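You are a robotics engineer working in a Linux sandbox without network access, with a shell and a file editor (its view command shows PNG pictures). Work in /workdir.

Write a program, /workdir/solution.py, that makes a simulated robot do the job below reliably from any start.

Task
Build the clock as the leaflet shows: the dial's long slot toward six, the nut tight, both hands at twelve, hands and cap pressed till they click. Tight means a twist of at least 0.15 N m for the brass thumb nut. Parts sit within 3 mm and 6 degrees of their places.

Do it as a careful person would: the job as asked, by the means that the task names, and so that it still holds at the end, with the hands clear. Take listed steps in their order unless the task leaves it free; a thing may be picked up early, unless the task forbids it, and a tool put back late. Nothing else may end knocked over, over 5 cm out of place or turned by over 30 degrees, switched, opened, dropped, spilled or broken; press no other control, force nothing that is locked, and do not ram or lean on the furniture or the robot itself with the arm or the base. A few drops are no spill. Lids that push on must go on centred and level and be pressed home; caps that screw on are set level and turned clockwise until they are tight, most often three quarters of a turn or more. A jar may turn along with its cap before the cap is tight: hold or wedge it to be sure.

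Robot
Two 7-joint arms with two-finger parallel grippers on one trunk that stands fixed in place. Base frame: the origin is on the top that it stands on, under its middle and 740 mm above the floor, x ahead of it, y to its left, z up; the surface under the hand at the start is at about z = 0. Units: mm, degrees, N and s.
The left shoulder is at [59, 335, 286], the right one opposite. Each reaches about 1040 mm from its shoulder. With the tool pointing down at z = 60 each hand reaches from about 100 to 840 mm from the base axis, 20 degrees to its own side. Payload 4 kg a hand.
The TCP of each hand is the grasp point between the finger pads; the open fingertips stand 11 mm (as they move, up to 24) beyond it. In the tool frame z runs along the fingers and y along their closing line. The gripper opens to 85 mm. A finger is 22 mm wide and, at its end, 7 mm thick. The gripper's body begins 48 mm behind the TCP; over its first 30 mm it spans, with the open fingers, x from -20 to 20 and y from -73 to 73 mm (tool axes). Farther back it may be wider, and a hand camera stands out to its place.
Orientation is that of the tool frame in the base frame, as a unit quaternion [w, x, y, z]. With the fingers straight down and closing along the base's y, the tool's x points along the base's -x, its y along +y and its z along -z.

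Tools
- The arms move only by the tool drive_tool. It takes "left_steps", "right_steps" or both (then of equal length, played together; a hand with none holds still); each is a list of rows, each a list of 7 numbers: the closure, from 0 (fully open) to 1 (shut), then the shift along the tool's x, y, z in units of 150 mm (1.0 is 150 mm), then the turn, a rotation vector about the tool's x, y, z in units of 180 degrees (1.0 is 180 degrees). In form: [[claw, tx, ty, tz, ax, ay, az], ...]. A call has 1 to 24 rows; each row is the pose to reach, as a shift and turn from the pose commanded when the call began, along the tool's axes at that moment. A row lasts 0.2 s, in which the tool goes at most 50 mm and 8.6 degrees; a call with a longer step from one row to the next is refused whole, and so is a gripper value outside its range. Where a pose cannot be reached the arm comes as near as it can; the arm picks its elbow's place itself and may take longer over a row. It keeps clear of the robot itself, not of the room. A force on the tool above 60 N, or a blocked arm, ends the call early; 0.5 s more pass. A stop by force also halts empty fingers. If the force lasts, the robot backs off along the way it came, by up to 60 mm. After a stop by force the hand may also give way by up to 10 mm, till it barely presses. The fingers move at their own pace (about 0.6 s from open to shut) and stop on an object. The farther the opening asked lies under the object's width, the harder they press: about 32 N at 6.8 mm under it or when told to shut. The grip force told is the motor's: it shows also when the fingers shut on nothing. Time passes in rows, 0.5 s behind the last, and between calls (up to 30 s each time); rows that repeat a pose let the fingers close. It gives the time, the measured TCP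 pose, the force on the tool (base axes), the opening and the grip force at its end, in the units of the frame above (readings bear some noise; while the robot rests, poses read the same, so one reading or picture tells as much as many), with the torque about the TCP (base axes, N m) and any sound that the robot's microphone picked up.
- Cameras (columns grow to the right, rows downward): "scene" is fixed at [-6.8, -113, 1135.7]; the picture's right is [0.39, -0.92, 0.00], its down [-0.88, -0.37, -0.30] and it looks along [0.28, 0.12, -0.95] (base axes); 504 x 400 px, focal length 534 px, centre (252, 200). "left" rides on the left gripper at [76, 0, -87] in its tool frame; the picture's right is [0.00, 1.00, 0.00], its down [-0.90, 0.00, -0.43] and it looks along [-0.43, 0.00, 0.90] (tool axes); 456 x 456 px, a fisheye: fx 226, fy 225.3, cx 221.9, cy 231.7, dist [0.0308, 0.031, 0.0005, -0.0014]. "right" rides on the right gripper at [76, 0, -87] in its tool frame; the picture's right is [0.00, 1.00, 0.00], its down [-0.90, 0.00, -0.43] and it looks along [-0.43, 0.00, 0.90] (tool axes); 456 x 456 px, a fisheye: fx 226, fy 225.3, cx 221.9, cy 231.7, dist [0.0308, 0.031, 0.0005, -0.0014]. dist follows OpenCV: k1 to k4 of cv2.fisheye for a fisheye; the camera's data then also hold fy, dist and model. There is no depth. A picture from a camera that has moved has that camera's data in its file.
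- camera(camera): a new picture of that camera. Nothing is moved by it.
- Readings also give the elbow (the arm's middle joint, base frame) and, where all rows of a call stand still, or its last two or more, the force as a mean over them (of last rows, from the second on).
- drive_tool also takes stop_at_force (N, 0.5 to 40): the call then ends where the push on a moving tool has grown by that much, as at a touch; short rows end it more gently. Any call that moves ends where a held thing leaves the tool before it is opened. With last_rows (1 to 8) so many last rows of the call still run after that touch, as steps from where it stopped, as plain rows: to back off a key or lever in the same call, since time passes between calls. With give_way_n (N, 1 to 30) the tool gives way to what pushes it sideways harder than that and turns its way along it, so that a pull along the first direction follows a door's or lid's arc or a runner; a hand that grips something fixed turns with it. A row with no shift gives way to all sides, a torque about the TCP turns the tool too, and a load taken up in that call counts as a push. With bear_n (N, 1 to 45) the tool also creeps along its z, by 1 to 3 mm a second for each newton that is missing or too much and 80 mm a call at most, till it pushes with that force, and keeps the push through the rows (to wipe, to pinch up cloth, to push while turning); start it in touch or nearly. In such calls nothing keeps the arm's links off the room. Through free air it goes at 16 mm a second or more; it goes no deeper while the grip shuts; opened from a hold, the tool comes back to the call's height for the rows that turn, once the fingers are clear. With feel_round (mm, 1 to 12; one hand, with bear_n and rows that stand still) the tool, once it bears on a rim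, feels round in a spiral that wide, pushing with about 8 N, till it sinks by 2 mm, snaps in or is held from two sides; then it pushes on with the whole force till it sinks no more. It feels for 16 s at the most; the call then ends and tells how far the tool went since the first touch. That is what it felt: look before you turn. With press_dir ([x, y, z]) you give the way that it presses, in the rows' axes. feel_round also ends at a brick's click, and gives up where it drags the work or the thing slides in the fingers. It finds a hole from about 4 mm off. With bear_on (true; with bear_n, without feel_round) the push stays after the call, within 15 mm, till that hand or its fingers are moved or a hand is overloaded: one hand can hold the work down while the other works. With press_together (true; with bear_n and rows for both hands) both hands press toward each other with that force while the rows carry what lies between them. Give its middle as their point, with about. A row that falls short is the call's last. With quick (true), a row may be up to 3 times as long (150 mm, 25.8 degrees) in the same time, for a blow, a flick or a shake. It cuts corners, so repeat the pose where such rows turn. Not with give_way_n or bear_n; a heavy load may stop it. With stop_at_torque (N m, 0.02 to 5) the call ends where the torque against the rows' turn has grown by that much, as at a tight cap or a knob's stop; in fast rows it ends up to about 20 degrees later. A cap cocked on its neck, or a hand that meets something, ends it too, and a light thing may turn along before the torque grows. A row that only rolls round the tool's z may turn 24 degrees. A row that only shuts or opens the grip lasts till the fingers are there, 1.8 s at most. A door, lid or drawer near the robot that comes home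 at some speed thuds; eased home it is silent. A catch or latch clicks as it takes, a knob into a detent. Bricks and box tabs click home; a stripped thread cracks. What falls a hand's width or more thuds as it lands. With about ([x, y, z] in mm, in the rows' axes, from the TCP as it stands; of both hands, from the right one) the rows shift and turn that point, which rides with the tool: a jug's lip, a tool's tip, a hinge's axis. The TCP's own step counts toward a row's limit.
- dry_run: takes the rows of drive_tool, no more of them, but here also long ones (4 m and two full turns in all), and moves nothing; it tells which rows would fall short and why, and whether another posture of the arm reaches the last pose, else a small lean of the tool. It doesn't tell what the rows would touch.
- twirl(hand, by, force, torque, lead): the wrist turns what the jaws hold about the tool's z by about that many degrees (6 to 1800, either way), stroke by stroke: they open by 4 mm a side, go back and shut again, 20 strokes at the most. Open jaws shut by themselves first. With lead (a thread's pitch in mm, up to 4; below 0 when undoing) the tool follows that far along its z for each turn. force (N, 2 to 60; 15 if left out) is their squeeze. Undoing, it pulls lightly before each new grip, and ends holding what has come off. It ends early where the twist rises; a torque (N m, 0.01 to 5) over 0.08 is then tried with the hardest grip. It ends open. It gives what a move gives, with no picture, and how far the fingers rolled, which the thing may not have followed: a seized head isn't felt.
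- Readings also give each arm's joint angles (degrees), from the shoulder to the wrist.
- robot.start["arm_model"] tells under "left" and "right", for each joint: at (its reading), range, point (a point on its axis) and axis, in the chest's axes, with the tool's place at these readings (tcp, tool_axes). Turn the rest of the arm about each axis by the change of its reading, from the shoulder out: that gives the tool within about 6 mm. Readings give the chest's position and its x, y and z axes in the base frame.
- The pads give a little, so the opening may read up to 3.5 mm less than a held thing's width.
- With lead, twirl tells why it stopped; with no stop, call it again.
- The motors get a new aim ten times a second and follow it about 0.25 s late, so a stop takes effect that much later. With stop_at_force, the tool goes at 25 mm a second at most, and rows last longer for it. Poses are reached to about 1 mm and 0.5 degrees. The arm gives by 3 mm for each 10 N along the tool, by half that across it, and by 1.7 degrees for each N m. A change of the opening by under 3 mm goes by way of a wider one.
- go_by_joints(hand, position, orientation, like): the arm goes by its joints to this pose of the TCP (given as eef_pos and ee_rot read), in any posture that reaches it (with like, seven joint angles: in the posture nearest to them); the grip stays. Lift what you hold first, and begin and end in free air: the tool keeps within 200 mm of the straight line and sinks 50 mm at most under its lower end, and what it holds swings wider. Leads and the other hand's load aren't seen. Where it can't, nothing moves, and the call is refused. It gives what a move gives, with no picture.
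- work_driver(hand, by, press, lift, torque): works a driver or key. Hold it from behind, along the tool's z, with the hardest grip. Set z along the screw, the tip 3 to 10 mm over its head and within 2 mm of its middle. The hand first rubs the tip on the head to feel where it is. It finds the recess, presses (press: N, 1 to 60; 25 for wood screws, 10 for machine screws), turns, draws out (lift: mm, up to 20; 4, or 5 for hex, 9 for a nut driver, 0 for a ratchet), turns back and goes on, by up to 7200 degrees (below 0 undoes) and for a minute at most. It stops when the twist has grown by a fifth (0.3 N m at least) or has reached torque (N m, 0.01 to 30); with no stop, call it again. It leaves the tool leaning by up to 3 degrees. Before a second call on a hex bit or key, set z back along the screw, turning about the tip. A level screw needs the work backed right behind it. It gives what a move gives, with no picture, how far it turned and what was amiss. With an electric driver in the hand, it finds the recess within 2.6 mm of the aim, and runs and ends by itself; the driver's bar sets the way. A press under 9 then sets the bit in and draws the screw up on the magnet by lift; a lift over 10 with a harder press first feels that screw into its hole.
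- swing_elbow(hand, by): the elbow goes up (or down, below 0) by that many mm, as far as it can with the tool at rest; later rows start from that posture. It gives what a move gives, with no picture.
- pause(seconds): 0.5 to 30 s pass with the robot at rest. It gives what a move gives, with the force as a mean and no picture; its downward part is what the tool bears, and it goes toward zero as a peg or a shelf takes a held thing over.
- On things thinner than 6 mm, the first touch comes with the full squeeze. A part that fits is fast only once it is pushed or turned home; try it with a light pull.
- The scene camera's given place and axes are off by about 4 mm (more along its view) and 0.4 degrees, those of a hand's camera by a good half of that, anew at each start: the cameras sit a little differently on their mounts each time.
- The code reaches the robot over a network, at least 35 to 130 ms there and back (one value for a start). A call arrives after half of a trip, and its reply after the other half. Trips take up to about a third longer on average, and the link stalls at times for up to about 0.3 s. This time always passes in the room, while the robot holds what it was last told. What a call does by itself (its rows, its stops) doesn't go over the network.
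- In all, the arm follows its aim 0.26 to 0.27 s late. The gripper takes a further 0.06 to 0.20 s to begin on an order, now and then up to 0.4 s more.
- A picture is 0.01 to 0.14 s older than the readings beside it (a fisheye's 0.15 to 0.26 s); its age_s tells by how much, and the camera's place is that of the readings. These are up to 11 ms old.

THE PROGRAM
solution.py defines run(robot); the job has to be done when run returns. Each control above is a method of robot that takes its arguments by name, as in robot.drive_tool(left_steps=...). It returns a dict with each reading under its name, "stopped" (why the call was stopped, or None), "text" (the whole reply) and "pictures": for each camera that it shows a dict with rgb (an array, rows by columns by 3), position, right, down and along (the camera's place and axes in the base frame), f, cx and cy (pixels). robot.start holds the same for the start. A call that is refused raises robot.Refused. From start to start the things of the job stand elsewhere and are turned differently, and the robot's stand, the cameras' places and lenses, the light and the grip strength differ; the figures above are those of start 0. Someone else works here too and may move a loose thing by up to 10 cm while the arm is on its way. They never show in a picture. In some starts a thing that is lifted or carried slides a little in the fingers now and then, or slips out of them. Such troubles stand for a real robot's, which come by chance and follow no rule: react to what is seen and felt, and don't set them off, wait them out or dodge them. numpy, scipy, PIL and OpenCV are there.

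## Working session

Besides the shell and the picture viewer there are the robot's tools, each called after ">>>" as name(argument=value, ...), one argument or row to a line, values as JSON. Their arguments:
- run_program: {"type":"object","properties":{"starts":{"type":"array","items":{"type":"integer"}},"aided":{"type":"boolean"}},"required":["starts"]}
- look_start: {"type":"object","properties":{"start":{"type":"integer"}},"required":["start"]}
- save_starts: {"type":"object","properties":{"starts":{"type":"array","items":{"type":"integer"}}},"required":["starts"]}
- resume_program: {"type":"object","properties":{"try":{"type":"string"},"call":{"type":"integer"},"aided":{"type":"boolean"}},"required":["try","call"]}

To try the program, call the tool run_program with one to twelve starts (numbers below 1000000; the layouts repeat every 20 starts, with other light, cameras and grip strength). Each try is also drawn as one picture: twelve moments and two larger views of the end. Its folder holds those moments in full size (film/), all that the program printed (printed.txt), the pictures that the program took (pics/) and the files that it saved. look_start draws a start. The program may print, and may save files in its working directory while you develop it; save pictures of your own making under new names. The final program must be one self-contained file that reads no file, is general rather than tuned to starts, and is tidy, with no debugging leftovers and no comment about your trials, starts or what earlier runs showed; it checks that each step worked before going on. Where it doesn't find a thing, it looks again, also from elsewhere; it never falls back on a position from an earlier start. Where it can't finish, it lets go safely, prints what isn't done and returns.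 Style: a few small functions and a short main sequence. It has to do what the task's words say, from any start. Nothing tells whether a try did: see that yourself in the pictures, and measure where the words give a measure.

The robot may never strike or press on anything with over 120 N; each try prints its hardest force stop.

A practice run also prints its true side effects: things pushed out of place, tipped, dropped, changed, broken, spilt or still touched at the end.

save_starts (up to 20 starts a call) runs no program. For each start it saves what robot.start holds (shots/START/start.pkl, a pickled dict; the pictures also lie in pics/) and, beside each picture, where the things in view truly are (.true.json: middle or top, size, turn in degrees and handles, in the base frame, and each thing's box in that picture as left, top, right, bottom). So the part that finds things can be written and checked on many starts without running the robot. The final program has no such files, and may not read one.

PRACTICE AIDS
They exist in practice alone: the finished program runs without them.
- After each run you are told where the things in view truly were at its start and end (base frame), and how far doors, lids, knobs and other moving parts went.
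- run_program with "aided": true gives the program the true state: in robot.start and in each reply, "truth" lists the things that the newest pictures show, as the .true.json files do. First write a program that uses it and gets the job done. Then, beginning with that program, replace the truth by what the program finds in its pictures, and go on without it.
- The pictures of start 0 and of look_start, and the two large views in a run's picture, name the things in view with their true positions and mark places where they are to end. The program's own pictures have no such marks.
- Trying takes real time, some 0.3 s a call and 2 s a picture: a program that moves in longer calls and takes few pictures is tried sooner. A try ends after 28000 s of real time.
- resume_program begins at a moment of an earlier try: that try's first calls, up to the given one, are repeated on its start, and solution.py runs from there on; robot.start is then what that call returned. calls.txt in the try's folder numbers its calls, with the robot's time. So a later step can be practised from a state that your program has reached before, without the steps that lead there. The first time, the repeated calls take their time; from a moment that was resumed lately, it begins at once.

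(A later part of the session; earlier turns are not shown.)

```bash
cd /workdir && ls && wc -l src/*.py
```

```text
base0.py
build.py
data
dd.py
dv.py
ed.py
kin0.py
lib.py
lib0.py
mont.py
parts_px.py
pics
runs
shots
solution.py
src
src_old_1600
start0
t
tab.py
v
  165 src/a_geo.py
  155 src/b_arm.py
  175 src/c_plan.py
  108 src/d_see.py
  202 src/e_parts.py
  145 src/f_back.py
  221 src/g_bench.py
  276 src/h_handle.py
  213 src/i_steps.py
  227 src/j_main.py
 1887 total
```

```bash
cd /workdir && cat src/a_geo.py src/b_arm.py
```

```text
"""Builds the sand dollar clock: dial, nut, twelve beads, hour hand, minute hand, cap.

Lengths are in mm, angles in degrees, forces in N.  A pose is a 4 x 4 matrix in the base frame.
"""
import itertools
from dataclasses import dataclass
from functools import cached_property

import cv2
import numpy as np
from scipy import ndimage
from scipy.optimize import least_squares
from scipy.spatial.transform import Rotation

X, Y, Z = np.eye(3)


class Trouble(Exception):
    """A step did not work."""


# ---------------------------------------------------------------- geometry

def norm(v):
    return np.linalg.norm(v, axis=-1)


def unit(v):
    return v / np.maximum(norm(v), 1e-9)[..., None]


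def wrap(angle, period=360):
    return (angle + period / 2) % period - period / 2


def heading(angle):
    """Level unit vectors at these angles from the x axis."""
    a = np.radians(angle)
    return np.stack([np.cos(a), np.sin(a), np.zeros_like(a)], -1)


def bearing(v):
    return np.degrees(np.arctan2(v[..., 1], v[..., 0]))


def angle_between(a, b):
    return np.degrees(np.arccos(np.clip(np.sum(unit(a) * unit(b), -1), -1, 1)))


def pose(shift=(0, 0, 0), turn=(0, 0, 0)):
    """The pose with this origin and this rotation vector."""
    m = np.eye(4)
    m[:3, :3] = Rotation.from_rotvec(np.array(turn, float), degrees=True).as_matrix()
    m[:3, 3] = shift
    return m


def turn_of(m):
    return Rotation.from_matrix(m[..., :3, :3]).as_rotvec(degrees=True)


def inverse(m):
    return np.linalg.inv(m)


def apply(m, points):
    return points @ np.swapaxes(m[..., :3, :3], -1, -2) + (m[..., None, :3, 3] if m.ndim > 2 else m[:3, 3])


def shifted(m, by):
    m = m.copy()
    m[..., :3, 3] += by
    return m


def pointing(yaw, lean=0.0, toward=0.0):
    """A tool that points down, its camera facing along yaw, its wrist leaning toward a bearing."""
    return pose(turn=lean * heading(toward + 90)) @ pose(turn=yaw * Z) @ pose(turn=180 * Y)


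def aimed(attitude, target, at=(0, 0, 0)):
    """The tool pose with this attitude that has the target at the point `at` of the tool frame."""
    m = attitude.copy()
    m[..., :3, 3] = target - attitude[..., :3, :3] @ np.array(at, float)
    return m


def circle(radius, z=0.0, count=24):
    return radius * heading(np.arange(count) * 360 / count) + z * Z


def grid(*axes):
    return np.stack(np.meshgrid(*axes, indexing='ij'), -1).reshape(-1, len(axes)).astype(float)


# ---------------------------------------------------------------- pictures

class View:
    """A hand camera's picture.  `mount` is that camera's correction, shared by all its pictures."""

    def __init__(self, picture, mount, tool, width):
        self.rgb = np.asarray(picture['rgb'], np.float32)
        self.given = pose(picture['position'])
        self.given[:3, :3] = np.array([picture['right'], picture['down'], picture['along']]).T
        self.focal = np.array([picture['f'], picture['fy']])
        self.centre = np.array([picture['cx'], picture['cy']])
        self.dist = np.array(picture['dist'])
        self.mount, self.tool, self.width = mount, tool, width

    @property
    def frame(self):
        return self.given @ pose(self.mount[:3], self.mount[3:])

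    @property
    def origin(self):
        return self.frame[:3, 3]

    def stretch(self, theta):
        return 1 + np.polyval([*self.dist[::-1], 0], theta ** 2)

    def project(self, points):
        frame = self.frame
        v = (points - frame[:3, 3]) @ frame[:3, :3]
        off = np.maximum(norm(v[..., :2]), 1e-9)
        theta = np.arctan2(off, v[..., 2])
        return self.centre + self.focal * v[..., :2] * (theta * self.stretch(theta) / off)[..., None]

    def rays(self, pixels):
        v = (pixels - self.centre) / self.focal
        theta = norm(v)
        for _ in range(10):
            theta = norm(v) / self.stretch(theta)
        return np.concatenate([unit(v) * np.sin(theta)[..., None], np.cos(theta)[..., None]], -1) @ self.frame[:3, :3].T

    def shows(self, pixels):
        """Which of these pixels lie in the picture and are not taken up by the hand itself."""
        column, row = np.moveaxis(np.round(pixels).astype(int), -1, 0)
        height, width = self.free.shape
        return self.free[np.clip(row, 0, height - 1), np.clip(column, 0, width - 1)] > 0

    @cached_property
    def free(self):
        free = np.zeros(self.rgb.shape[:2], np.uint8)
        cv2.circle(free, tuple(int(c) for c in self.centre), 250, 1, -1)
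        free[:3] = free[-3:] = free[:, :3] = free[:, -3:] = 0
        for block in hand_blocks(self.width):
            self.blank(free, apply(self.tool, block))
        return free

    def blank(self, mask, points):
        """Clears the part of a mask that a convex body takes up."""
        cv2.fillConvexPoly(mask, cv2.convexHull(self.project(points).round().astype(np.int32)), 0)

    def hit(self, pixels, z):
        """Where these pixels' rays meet the level plane at height z."""
        rays, origin = self.rays(pixels), self.origin
        return origin + rays * ((z - origin[2]) / np.minimum(rays[..., 2], -1e-3))[..., None]


def sample(image, pixels):
    """The image's values between its pixels."""
    flat = pixels.reshape(-1, 2).astype(np.float32)
    padded = np.resize(flat, (-(-len(flat) // 1024), 1024, 2))
    values = cv2.remap(image.astype(np.float32), padded, None, cv2.INTER_CUBIC, borderMode=cv2.BORDER_REPLICATE)
    return values.reshape(-1, *image.shape[2:])[:len(flat)].reshape(pixels.shape[:-1] + image.shape[2:])


# ---------------------------------------------------------------- the arms

UPPER_ARM, FOREARM, WRIST_TO_TCP = 420.8, 314.3, 309.5
CAMERA = np.array([76.0, 0.0, -87.0])
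SWIVELS = np.arange(-75, 76, 12.5)


def tip_reach(width):
    """How far the fingertips stand beyond the TCP at this opening."""
    return np.sqrt(57.15 ** 2 - (width / 2 - 6) ** 2) - 32.85


def hand_blocks(width):
    """Corners, in the tool frame, of blocks that cover what the hand's camera sees of the hand."""
    tip, gap = tip_reach(width), width / 2
    half = [grid([-12, 12], [gap - 1, gap + 11], [tip + 1, tip - 38]),
            np.vstack([grid([-15, 15], [gap - 1, gap + 23], [tip - 39]), grid([-21, 21], [0, gap + 36], [tip - 85])]),
            grid([-21, 21], [30, 78], [-45, -90]), grid([-21, 40], [0, 50], [-66, -95])]
    return half + [block * [1, -1, 1] for block in half]


def zyz(m):
    """The Euler angles of rotation matrices."""
    return np.degrees(np.stack([np.arctan2(m[..., 1, 2], m[..., 0, 2]), np.arccos(np.clip(m[..., 2, 2], -1, 1)),
                                np.arctan2(m[..., 2, 1], -m[..., 2, 0])], -1))


class Arm:
    """One arm with its gripper and camera.  `shared` holds the robot's latest reply and all sounds so far."""

    def __init__(self, robot, name, shared):
        self.robot, self.name, self.shared = robot, name, shared
        model = robot.start['arm_model'][name]
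        self.side = 1 if name == 'left' else -1
        self.limit = np.array(model['range'])
        self.shoulder = np.array(robot.start['chest position']) + [*model['point'][0][:2], 0]
        self.signs = np.array([-1, 1, 1, 1, 1, 1, 1]) * np.where(np.arange(7) % 2, 1, self.side)
        self.mount = np.zeros(6)
        self.claw = 0.0
        self.aim = self.tool
        self.held = None

    def read(self, key):
        return np.array(self.shared['reply'][f'{self.name}_{key}'], float)

    @property
    def tool(self):
        m = pose(self.read('eef_pos'))
        m[:3, :3] = Rotation.from_quat(np.roll(self.read('ee_rot'), -1)).as_matrix()
        return m

    @property
    def width(self):
        return float(self.read('gripper_width'))

    def call(self, control, **arguments):
        reply = self.shared['reply'] = getattr(self.robot, control)(**arguments)
        self.shared['sounds'] += f" {reply.get('heard') or ''}"
        if reply.get('heard') or reply['stopped']: print('     ~', control, reply.get('heard'), str(reply['stopped'])[:70])  # DEBUG
        return reply

    def postures(self, tools):
        """Joint angles (poses, postures, 7) for tool poses, and each posture's room to its limits."""
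        wrist = (tools[:, :3, 3] - WRIST_TO_TCP * tools[:, :3, 2] - self.shoulder)[:, None]
        span = np.clip(norm(wrist), 150, 734)[..., None]
        along = (UPPER_ARM ** 2 - FOREARM ** 2 + span ** 2) / (2 * span)
        side = unit(np.cross(Z, wrist))
        swing = heading(SWIVELS)
        outward = swing[:, :1] * np.cross(unit(wrist), side) + swing[:, 1:2] * side
        elbow = along * unit(wrist) + np.sqrt(np.maximum(UPPER_ARM ** 2 - along ** 2, 1)) * outward
        upper, fore = unit(elbow), unit(wrist - elbow)
        hinge = unit(np.cross(upper, fore))
        first = zyz(np.stack([np.cross(hinge, upper), hinge, upper], -1))
        last = zyz(np.stack([np.cross(hinge, fore), hinge, fore], -2) @ (tools[:, None, :3, :3] * [-1, -1, 1]))
        q = np.concatenate([first, angle_between(upper, fore)[..., None], last], -1) * self.signs
        room = np.minimum(q - self.limit[:, 0], self.limit[:, 1] - q)
        room[..., 3] = np.minimum(room[..., 3] * 2, q[..., 3] - 18)
        return q, np.minimum(room.min(-1), elbow[..., 2] / 4)

    def tools_at(self, joints):
        """The tool poses at these joint angles."""
        m = np.tile(pose(self.shoulder), (len(joints), 1, 1))
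        for i, length in enumerate([0, UPPER_ARM, 0, FOREARM, 0, WRIST_TO_TCP, 0]):
            turn = np.outer(joints[:, i] * self.signs[i], Y if i % 2 else Z)
            m[:, :3, :3] = m[:, :3, :3] @ Rotation.from_rotvec(turn, degrees=True).as_matrix()
            m[:, :3, 3] += length * m[:, :3, 2]
        return m @ pose(turn=180 * Z)

    def rows(self, goal, pace=40.0, count=1):
        """Rows of drive_tool along the straight line to a pose, at most `pace` long each."""
        change = inverse(self.aim) @ goal
        shift, turn = change[:3, 3], turn_of(change)
        count = int(np.ceil(max(count, norm(shift) / pace, norm(turn) / 7)))
        return [[self.claw, *(shift * k / count / 150), *(turn * k / count / 180)] for k in range(1, count + 1)]

    def drive(self, rows, **options):
        return drive({self: rows}, **options)

    def line(self, goal, pace=40.0, **options):
        """Moves straight to a pose; tells whether something stopped the hand."""
        return move({self: goal}, pace, **options)

    def miss(self, goal):
        """How far the tool is from a pose; a degree counts as a mm."""
        change = inverse(self.tool) @ goal
        return max(norm(change[:3, 3]), norm(turn_of(change)))

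    def open(self, width):
        self.claw = float(np.clip(1 - width / 85, 0, 1))
        self.drive([[self.claw, 0, 0, 0, 0, 0, 0]])

    def roll(self, by, rise=0.0):
        """Turns the tool about its own axis, after drawing it back along that axis."""
        if rise:
            self.line(self.aim @ pose(-rise * Z))
        count = int(abs(by) // 23) + 1
        self.drive([[self.claw, 0, 0, 0, 0, 0, by * k / count / 180] for k in range(1, count + 1)])

    def look(self):
        return View(self.robot.camera(camera=self.name)['pictures'][self.name], self.mount, self.tool, self.width)

    def swing(self, goal, joints):
        quaternion = np.roll(Rotation.from_matrix(goal[:3, :3]).as_quat(), 1)
        self.call('go_by_joints', hand=self.name, position=goal[:3, 3].tolist(),
                  orientation=quaternion.tolist(), like=joints.tolist())
        self.aim = goal if self.miss(goal) < 2.5 else self.tool


def drive(rows, **options):
    """Plays rows for one hand or both, and keeps track of the poses that are then commanded."""
    steps = {f'{arm.name}_steps': np.array(rows[arm], float).tolist() for arm in rows}
    reply = next(iter(rows)).call('drive_tool', **steps, **options)
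    for arm in rows:
        path = np.vstack([np.zeros(6), np.array(rows[arm])[:, 1:]]) * np.repeat([150, 180], 3)
        if reply['stopped']:
            path = ndimage.zoom(path, (20, 1), order=1)
            change = inverse(arm.aim) @ arm.tool
            path = path[:norm(path - [*change[:3, 3], *turn_of(change)]).argmin() + 1]
        arm.aim = arm.aim @ pose(path[-1, :3], path[-1, 3:])
        astray = arm.miss(arm.aim) > 4 + norm(arm.read('contact_force')) / 2
        if astray or 'now the measured one' in str(reply['stopped']) or 'bear_n' in options:
            arm.aim = arm.tool
    return reply


def move(goals, pace=40.0, **options):
    """Moves hands straight to their poses, in step; tells whether something stopped them."""
    for _ in range(4):
        count = max(len(arm.rows(goals[arm], pace)) for arm in goals)
        stopped = drive({arm: arm.rows(goals[arm], pace, count)[:24] for arm in goals}, **options)['stopped']
        if stopped or count <= 24:
            break
    return bool(stopped)
```

```bash
cd /workdir && cat src/c_plan.py src/d_see.py
```

```text
# ---------------------------------------------------------------- keeping clear

def solid(centre, top, half=(0, 0), radius=0.0, yaw=0.0, bottom=-1000.0):
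    """An upright prism: a rectangle with these half sizes, grown by a radius."""
    return [centre[0], centre[1], half[0], half[1], radius, yaw, bottom, top]


MAST = [solid((0, 0), 90, radius=49), solid((-20, 0), 112, (90, 22), 6, bottom=84), solid((-60, 0), 700, (60, 0), 28)]
ROBOT_SOLIDS = MAST + [body for y in (330, -330) for body in (
    solid((60, y), 150, radius=48), solid((30, y), 105, (17, 30)), solid((60, y), 340, radius=62, bottom=140))]


def distance_to(solids, points):
    """Each point's distance to the nearest solid; below zero inside."""
    nearest = np.full(points.shape[:-1], np.inf)
    for x, y, half_x, half_y, radius, yaw, bottom, top in solids:
        c, s, _ = heading(yaw)
        dx, dy = points[..., 0] - x, points[..., 1] - y
        u, v = np.abs(c * dx + s * dy) - half_x, np.abs(c * dy - s * dx) - half_y
        aside = np.hypot(np.maximum(u, 0), np.maximum(v, 0)) + np.minimum(np.maximum(u, v), 0) - radius
        above = np.maximum(points[..., 2] - top, bottom - points[..., 2])
        outside = np.hypot(np.maximum(aside, 0), np.maximum(above, 0))
        nearest = np.minimum(nearest, outside + np.minimum(np.maximum(aside, above), 0))
    return nearest


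def hand_spheres(width):
    """Spheres (x, y, z, radius) in the tool frame that outline fingers, linkage, camera and wrist."""
    tip, gap = tip_reach(width), width / 2
    half = np.vstack([grid([-11, 0, 11], [gap, gap + 7], [tip], [0]),
                      grid([-10, 10], [gap + 1, gap + 7], [tip - 11, tip - 24], [1.5]),
                      grid([-7, 7], [gap + 8], [tip - 43], [10]),
                      grid([-7, 7], [gap + 20], [tip - 60], [13]),
                      grid([0], [44 + gap / 4], [-58, -80], [22]),
                      grid([62], [28], [-160], [28])])
    return np.vstack([half, half * [1, -1, 1, 1], grid([0], [0], [-90, -130, -180, -240, -310], [48]),
                      [[*CAMERA, 14], [84, 0, -103, 26], [50, 0, -120, 25]]])


def clearance(tools, width, solids, floor=25.0):
    """How far the hand stays from the solids that rise over a floor; below zero where it meets that floor."""
    spheres = hand_spheres(width).astype(np.float32)
    centres = apply(tools.astype(np.float32), spheres[:, :3])
    room = (distance_to([s for s in solids if s[-1] > floor + 0.5], centres) - spheres[:, 3]).min(-1)
    return np.where((centres[..., 2] - spheres[:, 3]).min(-1) > floor + 0.3, room, -1)


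def crowding(tools, width, solids, floor):
    """The cost of the lack of room about these poses."""
    room = clearance(tools, width, solids, floor)
    return np.where(room > 0.3, np.maximum(10 - room, 0) / 2, np.inf)


def lean_of(tools):
    return angle_between(tools[..., :3, 2], -Z)


def posture_costs(arm, routes, travel=1 / 40):
    """Joint angles at the start of each route (a few poses linked by straight lines) and their cost."""
    count, length = routes.shape[:2]
    joints, room = arm.postures(routes.reshape(-1, 4, 4))
    joints, room = joints.reshape(count, length, -1, 7), room.reshape(count, length, -1).min(1)
    jump = np.abs(joints - joints[:, :1]).max((1, 3))
    cost = (np.maximum(28 - room, 0) / 5 + np.abs(SWIVELS) / 40 + np.maximum(jump - 30, 0) / 15
            + np.maximum(15 - np.abs(joints[..., 5]).min(1), 0) / 5
            + np.abs(joints[:, 0] - arm.read('joint angles')).max(-1) * travel)
    return joints[:, 0], np.where((room > 7) & (jump < 90), cost, np.inf)


def from_above(tools, height=45):
    """Routes that come straight down to these poses."""
    return np.stack([shifted(tools, height * Z), tools], -3)


def effort(arm, routes):
    return posture_costs(arm, routes.reshape(-1, *routes.shape[-3:]), 0)[1].min(1).reshape(routes.shape[:-3])


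def swing_to(arm, goal, joints, solids):
    """Takes the hand to a pose, over the top if the direct way is not clear; tells whether it got there."""
    here, now = arm.tool, arm.read('joint angles')
    steps = np.linspace(0, 1, 25)
    change = inverse(here) @ goal
    straight = np.array([here @ pose(change[:3, 3] * t, turn_of(change) * t) for t in steps])
    wanted = min(clearance(np.array([here, goal]), arm.width, solids).min() - 1, 25)
    if np.abs(joints - now).max() < 35 and clearance(straight, arm.width, solids).min() > wanted:
        arm.line(goal)
        return arm.miss(goal) < 5
    for height in (115, 150, 200, 260):
        start, end = (shifted(m, max(height - m[2, 3], 0) * Z) for m in (here, goal))
        options, room = arm.postures(np.array([start, end]))
        ends = [options[i, np.abs(options[i] - q).sum(-1).argmin()] for i, q in enumerate((now, joints))]
        way = arm.tools_at(ends[0] + np.outer(steps, ends[1] - ends[0]))
        if clearance(way, arm.width, solids).min() > min(wanted, 20) and way[:, 2, 3].min() > 100:
            break
    if start[2, 3] > here[2, 3] + 3:
        arm.line(start)
    for legs in (1, 3):
        try:
            for q in np.linspace(arm.read('joint angles'), ends[1], legs + 1)[1:-1]:
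                arm.swing(arm.tools_at(q[None])[0], q)
            arm.swing(end, ends[1])
            break
        except arm.robot.Refused as why:
            print("REFUSED", legs, why, now.round(), ends[1].round())  # DEBUG
            continue
    if arm.miss(end) < 5 and end[2, 3] > goal[2, 3] + 1:
        arm.line(goal)
    return arm.miss(goal) < 5


def go(arm, routes, costs, solids):
    """Takes the hand to the start of the cheapest route that it can follow; returns that route's index."""
    routes = np.array(routes)
    routes = routes[:, None] if routes.ndim == 3 else routes
    costs = np.array(np.broadcast_to(costs, len(routes)), float)
    for _ in range(5):
        usable = np.flatnonzero(np.isfinite(costs))
        if not len(usable):
            break
        joints, effort = posture_costs(arm, routes[usable])
        total = effort + costs[usable, None]
        i, j = np.unravel_index(total.argmin(), total.shape)
        if not np.isfinite(total[i, j]):
            break
        chosen = usable[i]
        if swing_to(arm, routes[chosen, 0], joints[i, j], solids):
            return chosen
        costs += 8 * np.exp(-norm(turn_of(inverse(routes[chosen, 0]) @ routes[:, 0])) / 40)
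    raise Trouble(f'the {arm.name} hand cannot get there')


LEANS = [(0, 0)] + list(itertools.product((12, 24, 36, 48), range(0, 360, 30)))
ATTITUDES = np.array([pointing(yaw, *lean) for yaw in range(0, 360, 20) for lean in LEANS])


CLOSE = grid([60, 15], [-65, 65], [60, 100])


def look_at(arm, target, solids, places=CLOSE, others=(), across=None):
    """A picture with the target at one of these places of the tool frame.

    It is taken from another side than the `others`, and square to the axis `across`.
    """
    tools = np.concatenate([aimed(ATTITUDES, target, at) for at in places])
    sights = apply(tools, CAMERA[None])[:, 0] - target
    costs = lean_of(tools) / 5 + norm(sights) / 15
    if across is not None:
        costs += np.abs(angle_between(sights, across) - 90)
    for view in others:
        costs += np.maximum(50 - angle_between(sights, view.origin - target), 0) / 3
    go(arm, tools, np.where(clearance(tools, arm.width, solids) > 10, costs, np.inf), solids)
    return arm.look()


def park(arm, solids):
    """Takes a hand out of the other one's way."""
    spot = np.array([300, 600 * arm.side, 270])
    if norm(arm.tool[:3, 3] - spot) > 40:
        tools = aimed(ATTITUDES, spot)
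        go(arm, tools, lean_of(tools) / 3, solids)


def look_around(arm, target, solids):
    """Six pictures from above a point, between which the wrist turns through nearly a full circle."""
    tools = aimed(ATTITUDES, target, (0, 0, 125))
    go(arm, tools, np.where(clearance(tools, arm.width, solids) > 12, lean_of(tools) / 3, np.inf), solids)
    views = []
    way = 1 if arm.read('joint angles')[6] < 0 else -1
    for k, joint in enumerate(way * np.linspace(-150, 150, 6)):
        arm.roll((joint - arm.read('joint angles')[6]) * arm.side, -30 * (k == 3))
        views.append(arm.look())
    return views


# ---------------------------------------------------------------- fitting outlines to pictures

BRIGHT, RED, BLUE, LOCAL = (1 / 3, 1 / 3, 1 / 3), (1, 0, 0), (0, 0, 1), (0, 0, 0)


def plan_view(view, centre, half, step, slope=np.eye(4)):
    """Points of a square grid, their colours in the picture, and which of them it shows."""
    ticks = np.arange(-half, half + step / 2, step)
    points = centre + apply(slope, grid(ticks, ticks, [0])).reshape(len(ticks), len(ticks), 3)
    pixels = view.project(points)
    return points, sample(view.rgb, pixels).clip(0, 255), view.shows(pixels)


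def find_edges(view, points, tangents, mix, reach):
    """Near these points of an outline, the pixels where a mix of colours rises most steeply outward.

    The mix LOCAL stands for the difference between the colours outside and inside.
    """
    pixels = view.project(points)
    normals = unit((view.project(points + 0.1 * tangents) - pixels)[:, ::-1] * [-1, 1])
    steps = np.arange(-reach - 1, reach + 1.1, 0.25)
    colours = sample(view.rgb, pixels[:, None] + steps[:, None] * normals[:, None])
    mix = np.where(mix.any(1)[:, None], mix, unit(colours[:, -4:].mean(1) - colours[:, :4].mean(1)))
    slope = ndimage.gaussian_filter1d(np.sum(colours * mix[:, None], -1), 2, order=1)[:, 4:-4]
    peak = slope.argmax(1)
    inside = np.clip(peak, 1, slope.shape[1] - 2)
    a, b, c = (slope[np.arange(len(peak)), inside + k] for k in (-1, 0, 1))
    offset = steps[inside + 4] + 0.125 * (a - c) / np.minimum(a - 2 * b + c, -1e-6)
    shown = view.shows(pixels - 2 * normals) & view.shows(pixels + 2 * normals)
    return pixels + offset[:, None] * normals, normals, shown & (peak == inside) & (b > 0.6), shown


def fit_pose(views, outline, start, spread, frame=None, reaches=(4, 3, 2, 1.5)):
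    """Moves a thing until outline(view, pose), given in the thing's own frame, lies on the pictures' edges.

    `spread` tells how far it may shift and turn along the axes of `frame`; six more numbers let the
    camera's mount change too.  Returns the pose and the share of the outline in view that has an edge.
    """
    frame = start if frame is None else frame
    mount, values = views[0].mount.copy(), np.zeros(len(spread))
    stiffness = np.diag(1 / np.array(spread, float) ** 2)

    def place(trial):
        if len(trial) > 6:
            views[0].mount[:] = mount + trial[6:]
        return frame @ pose(trial[:3], trial[3:6]) @ inverse(frame) @ start

    for reach in reaches:
        now, found, shown = place(values), [], 0
        for view in views:
            points, tangents, mix = outline(view, now)
            pixels, normals, good, seen = find_edges(view, apply(now, points), tangents @ now[:3, :3].T, mix, reach)
            found.append((view, points[good], pixels[good], normals[good]))
            shown += seen.sum()

        def misses(trial):
            at = place(trial)
            return np.concatenate([np.sum((v.project(apply(at, p)) - u) * n, -1) for v, p, u, n in found])

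        for _ in range(4):
            miss = misses(values)
            slope = np.array([(misses(values + step) - miss) * 1e3 for step in np.eye(len(values)) / 1e3])
            weighted = slope / (1 + (4 * miss / reach) ** 2)
            values -= np.linalg.solve(weighted @ slope.T + stiffness, weighted @ miss + stiffness @ values)
    return place(values), np.sum(np.abs(misses(values)) < 0.8) / max(shown, 20)


def rings(centres, radius, mix, count):
    """The outline of level circles."""
    spokes = circle(1, 0, count)
    points = (np.reshape(centres, (-1, 1, 3)) + radius * spokes).reshape(-1, 3)
    return points, np.resize(np.cross(Z, spokes), points.shape), np.resize(mix, points.shape)


def joined(*outlines):
    return [np.vstack(part) for part in zip(*outlines)]


def sight(eye, target):
    """Axes right, down and along of a straight look at a target."""
    along = unit(target - eye)
    right = unit(np.cross(along, [0.6, 0.8, 0.05]))
    return np.array([right, np.cross(along, right), along])


def silhouette(pieces, view, at, mix, spacing=1.0):
    """The outline of a body made of convex pieces, as this picture shows it at this pose."""
    eye = apply(inverse(at), view.origin)
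    axes = sight(eye, pieces[0].mean(0))

    def flat(points):
        v = (points - eye) @ axes.T
        return (100 * v[:, :2] / v[:, 2:]).astype(np.float32)

    loops = [piece[cv2.convexHull(flat(piece), clockwise=True, returnPoints=False)[:, 0]] for piece in pieces]
    outlines = []
    for loop in loops:
        closed = np.vstack([loop, loop[:1]])
        way = np.append(0, np.cumsum(norm(np.diff(flat(closed), axis=0))))
        stops = np.arange(0, way[-1], spacing * 100 / norm(eye))
        points = np.stack([np.interp(stops, way, column) for column in closed.T], -1)
        tangents = unit(np.diff(closed, axis=0))[np.searchsorted(way, stops, 'right') - 1]
        free = np.array([all(cv2.pointPolygonTest(flat(other), tuple(map(float, p)), True) < -0.5
                             for other in loops if other is not loop) for p in flat(points)])
        outlines.append((points[free], tangents[free], np.tile(mix, (free.sum(), 1))))
    return joined(*outlines)
```

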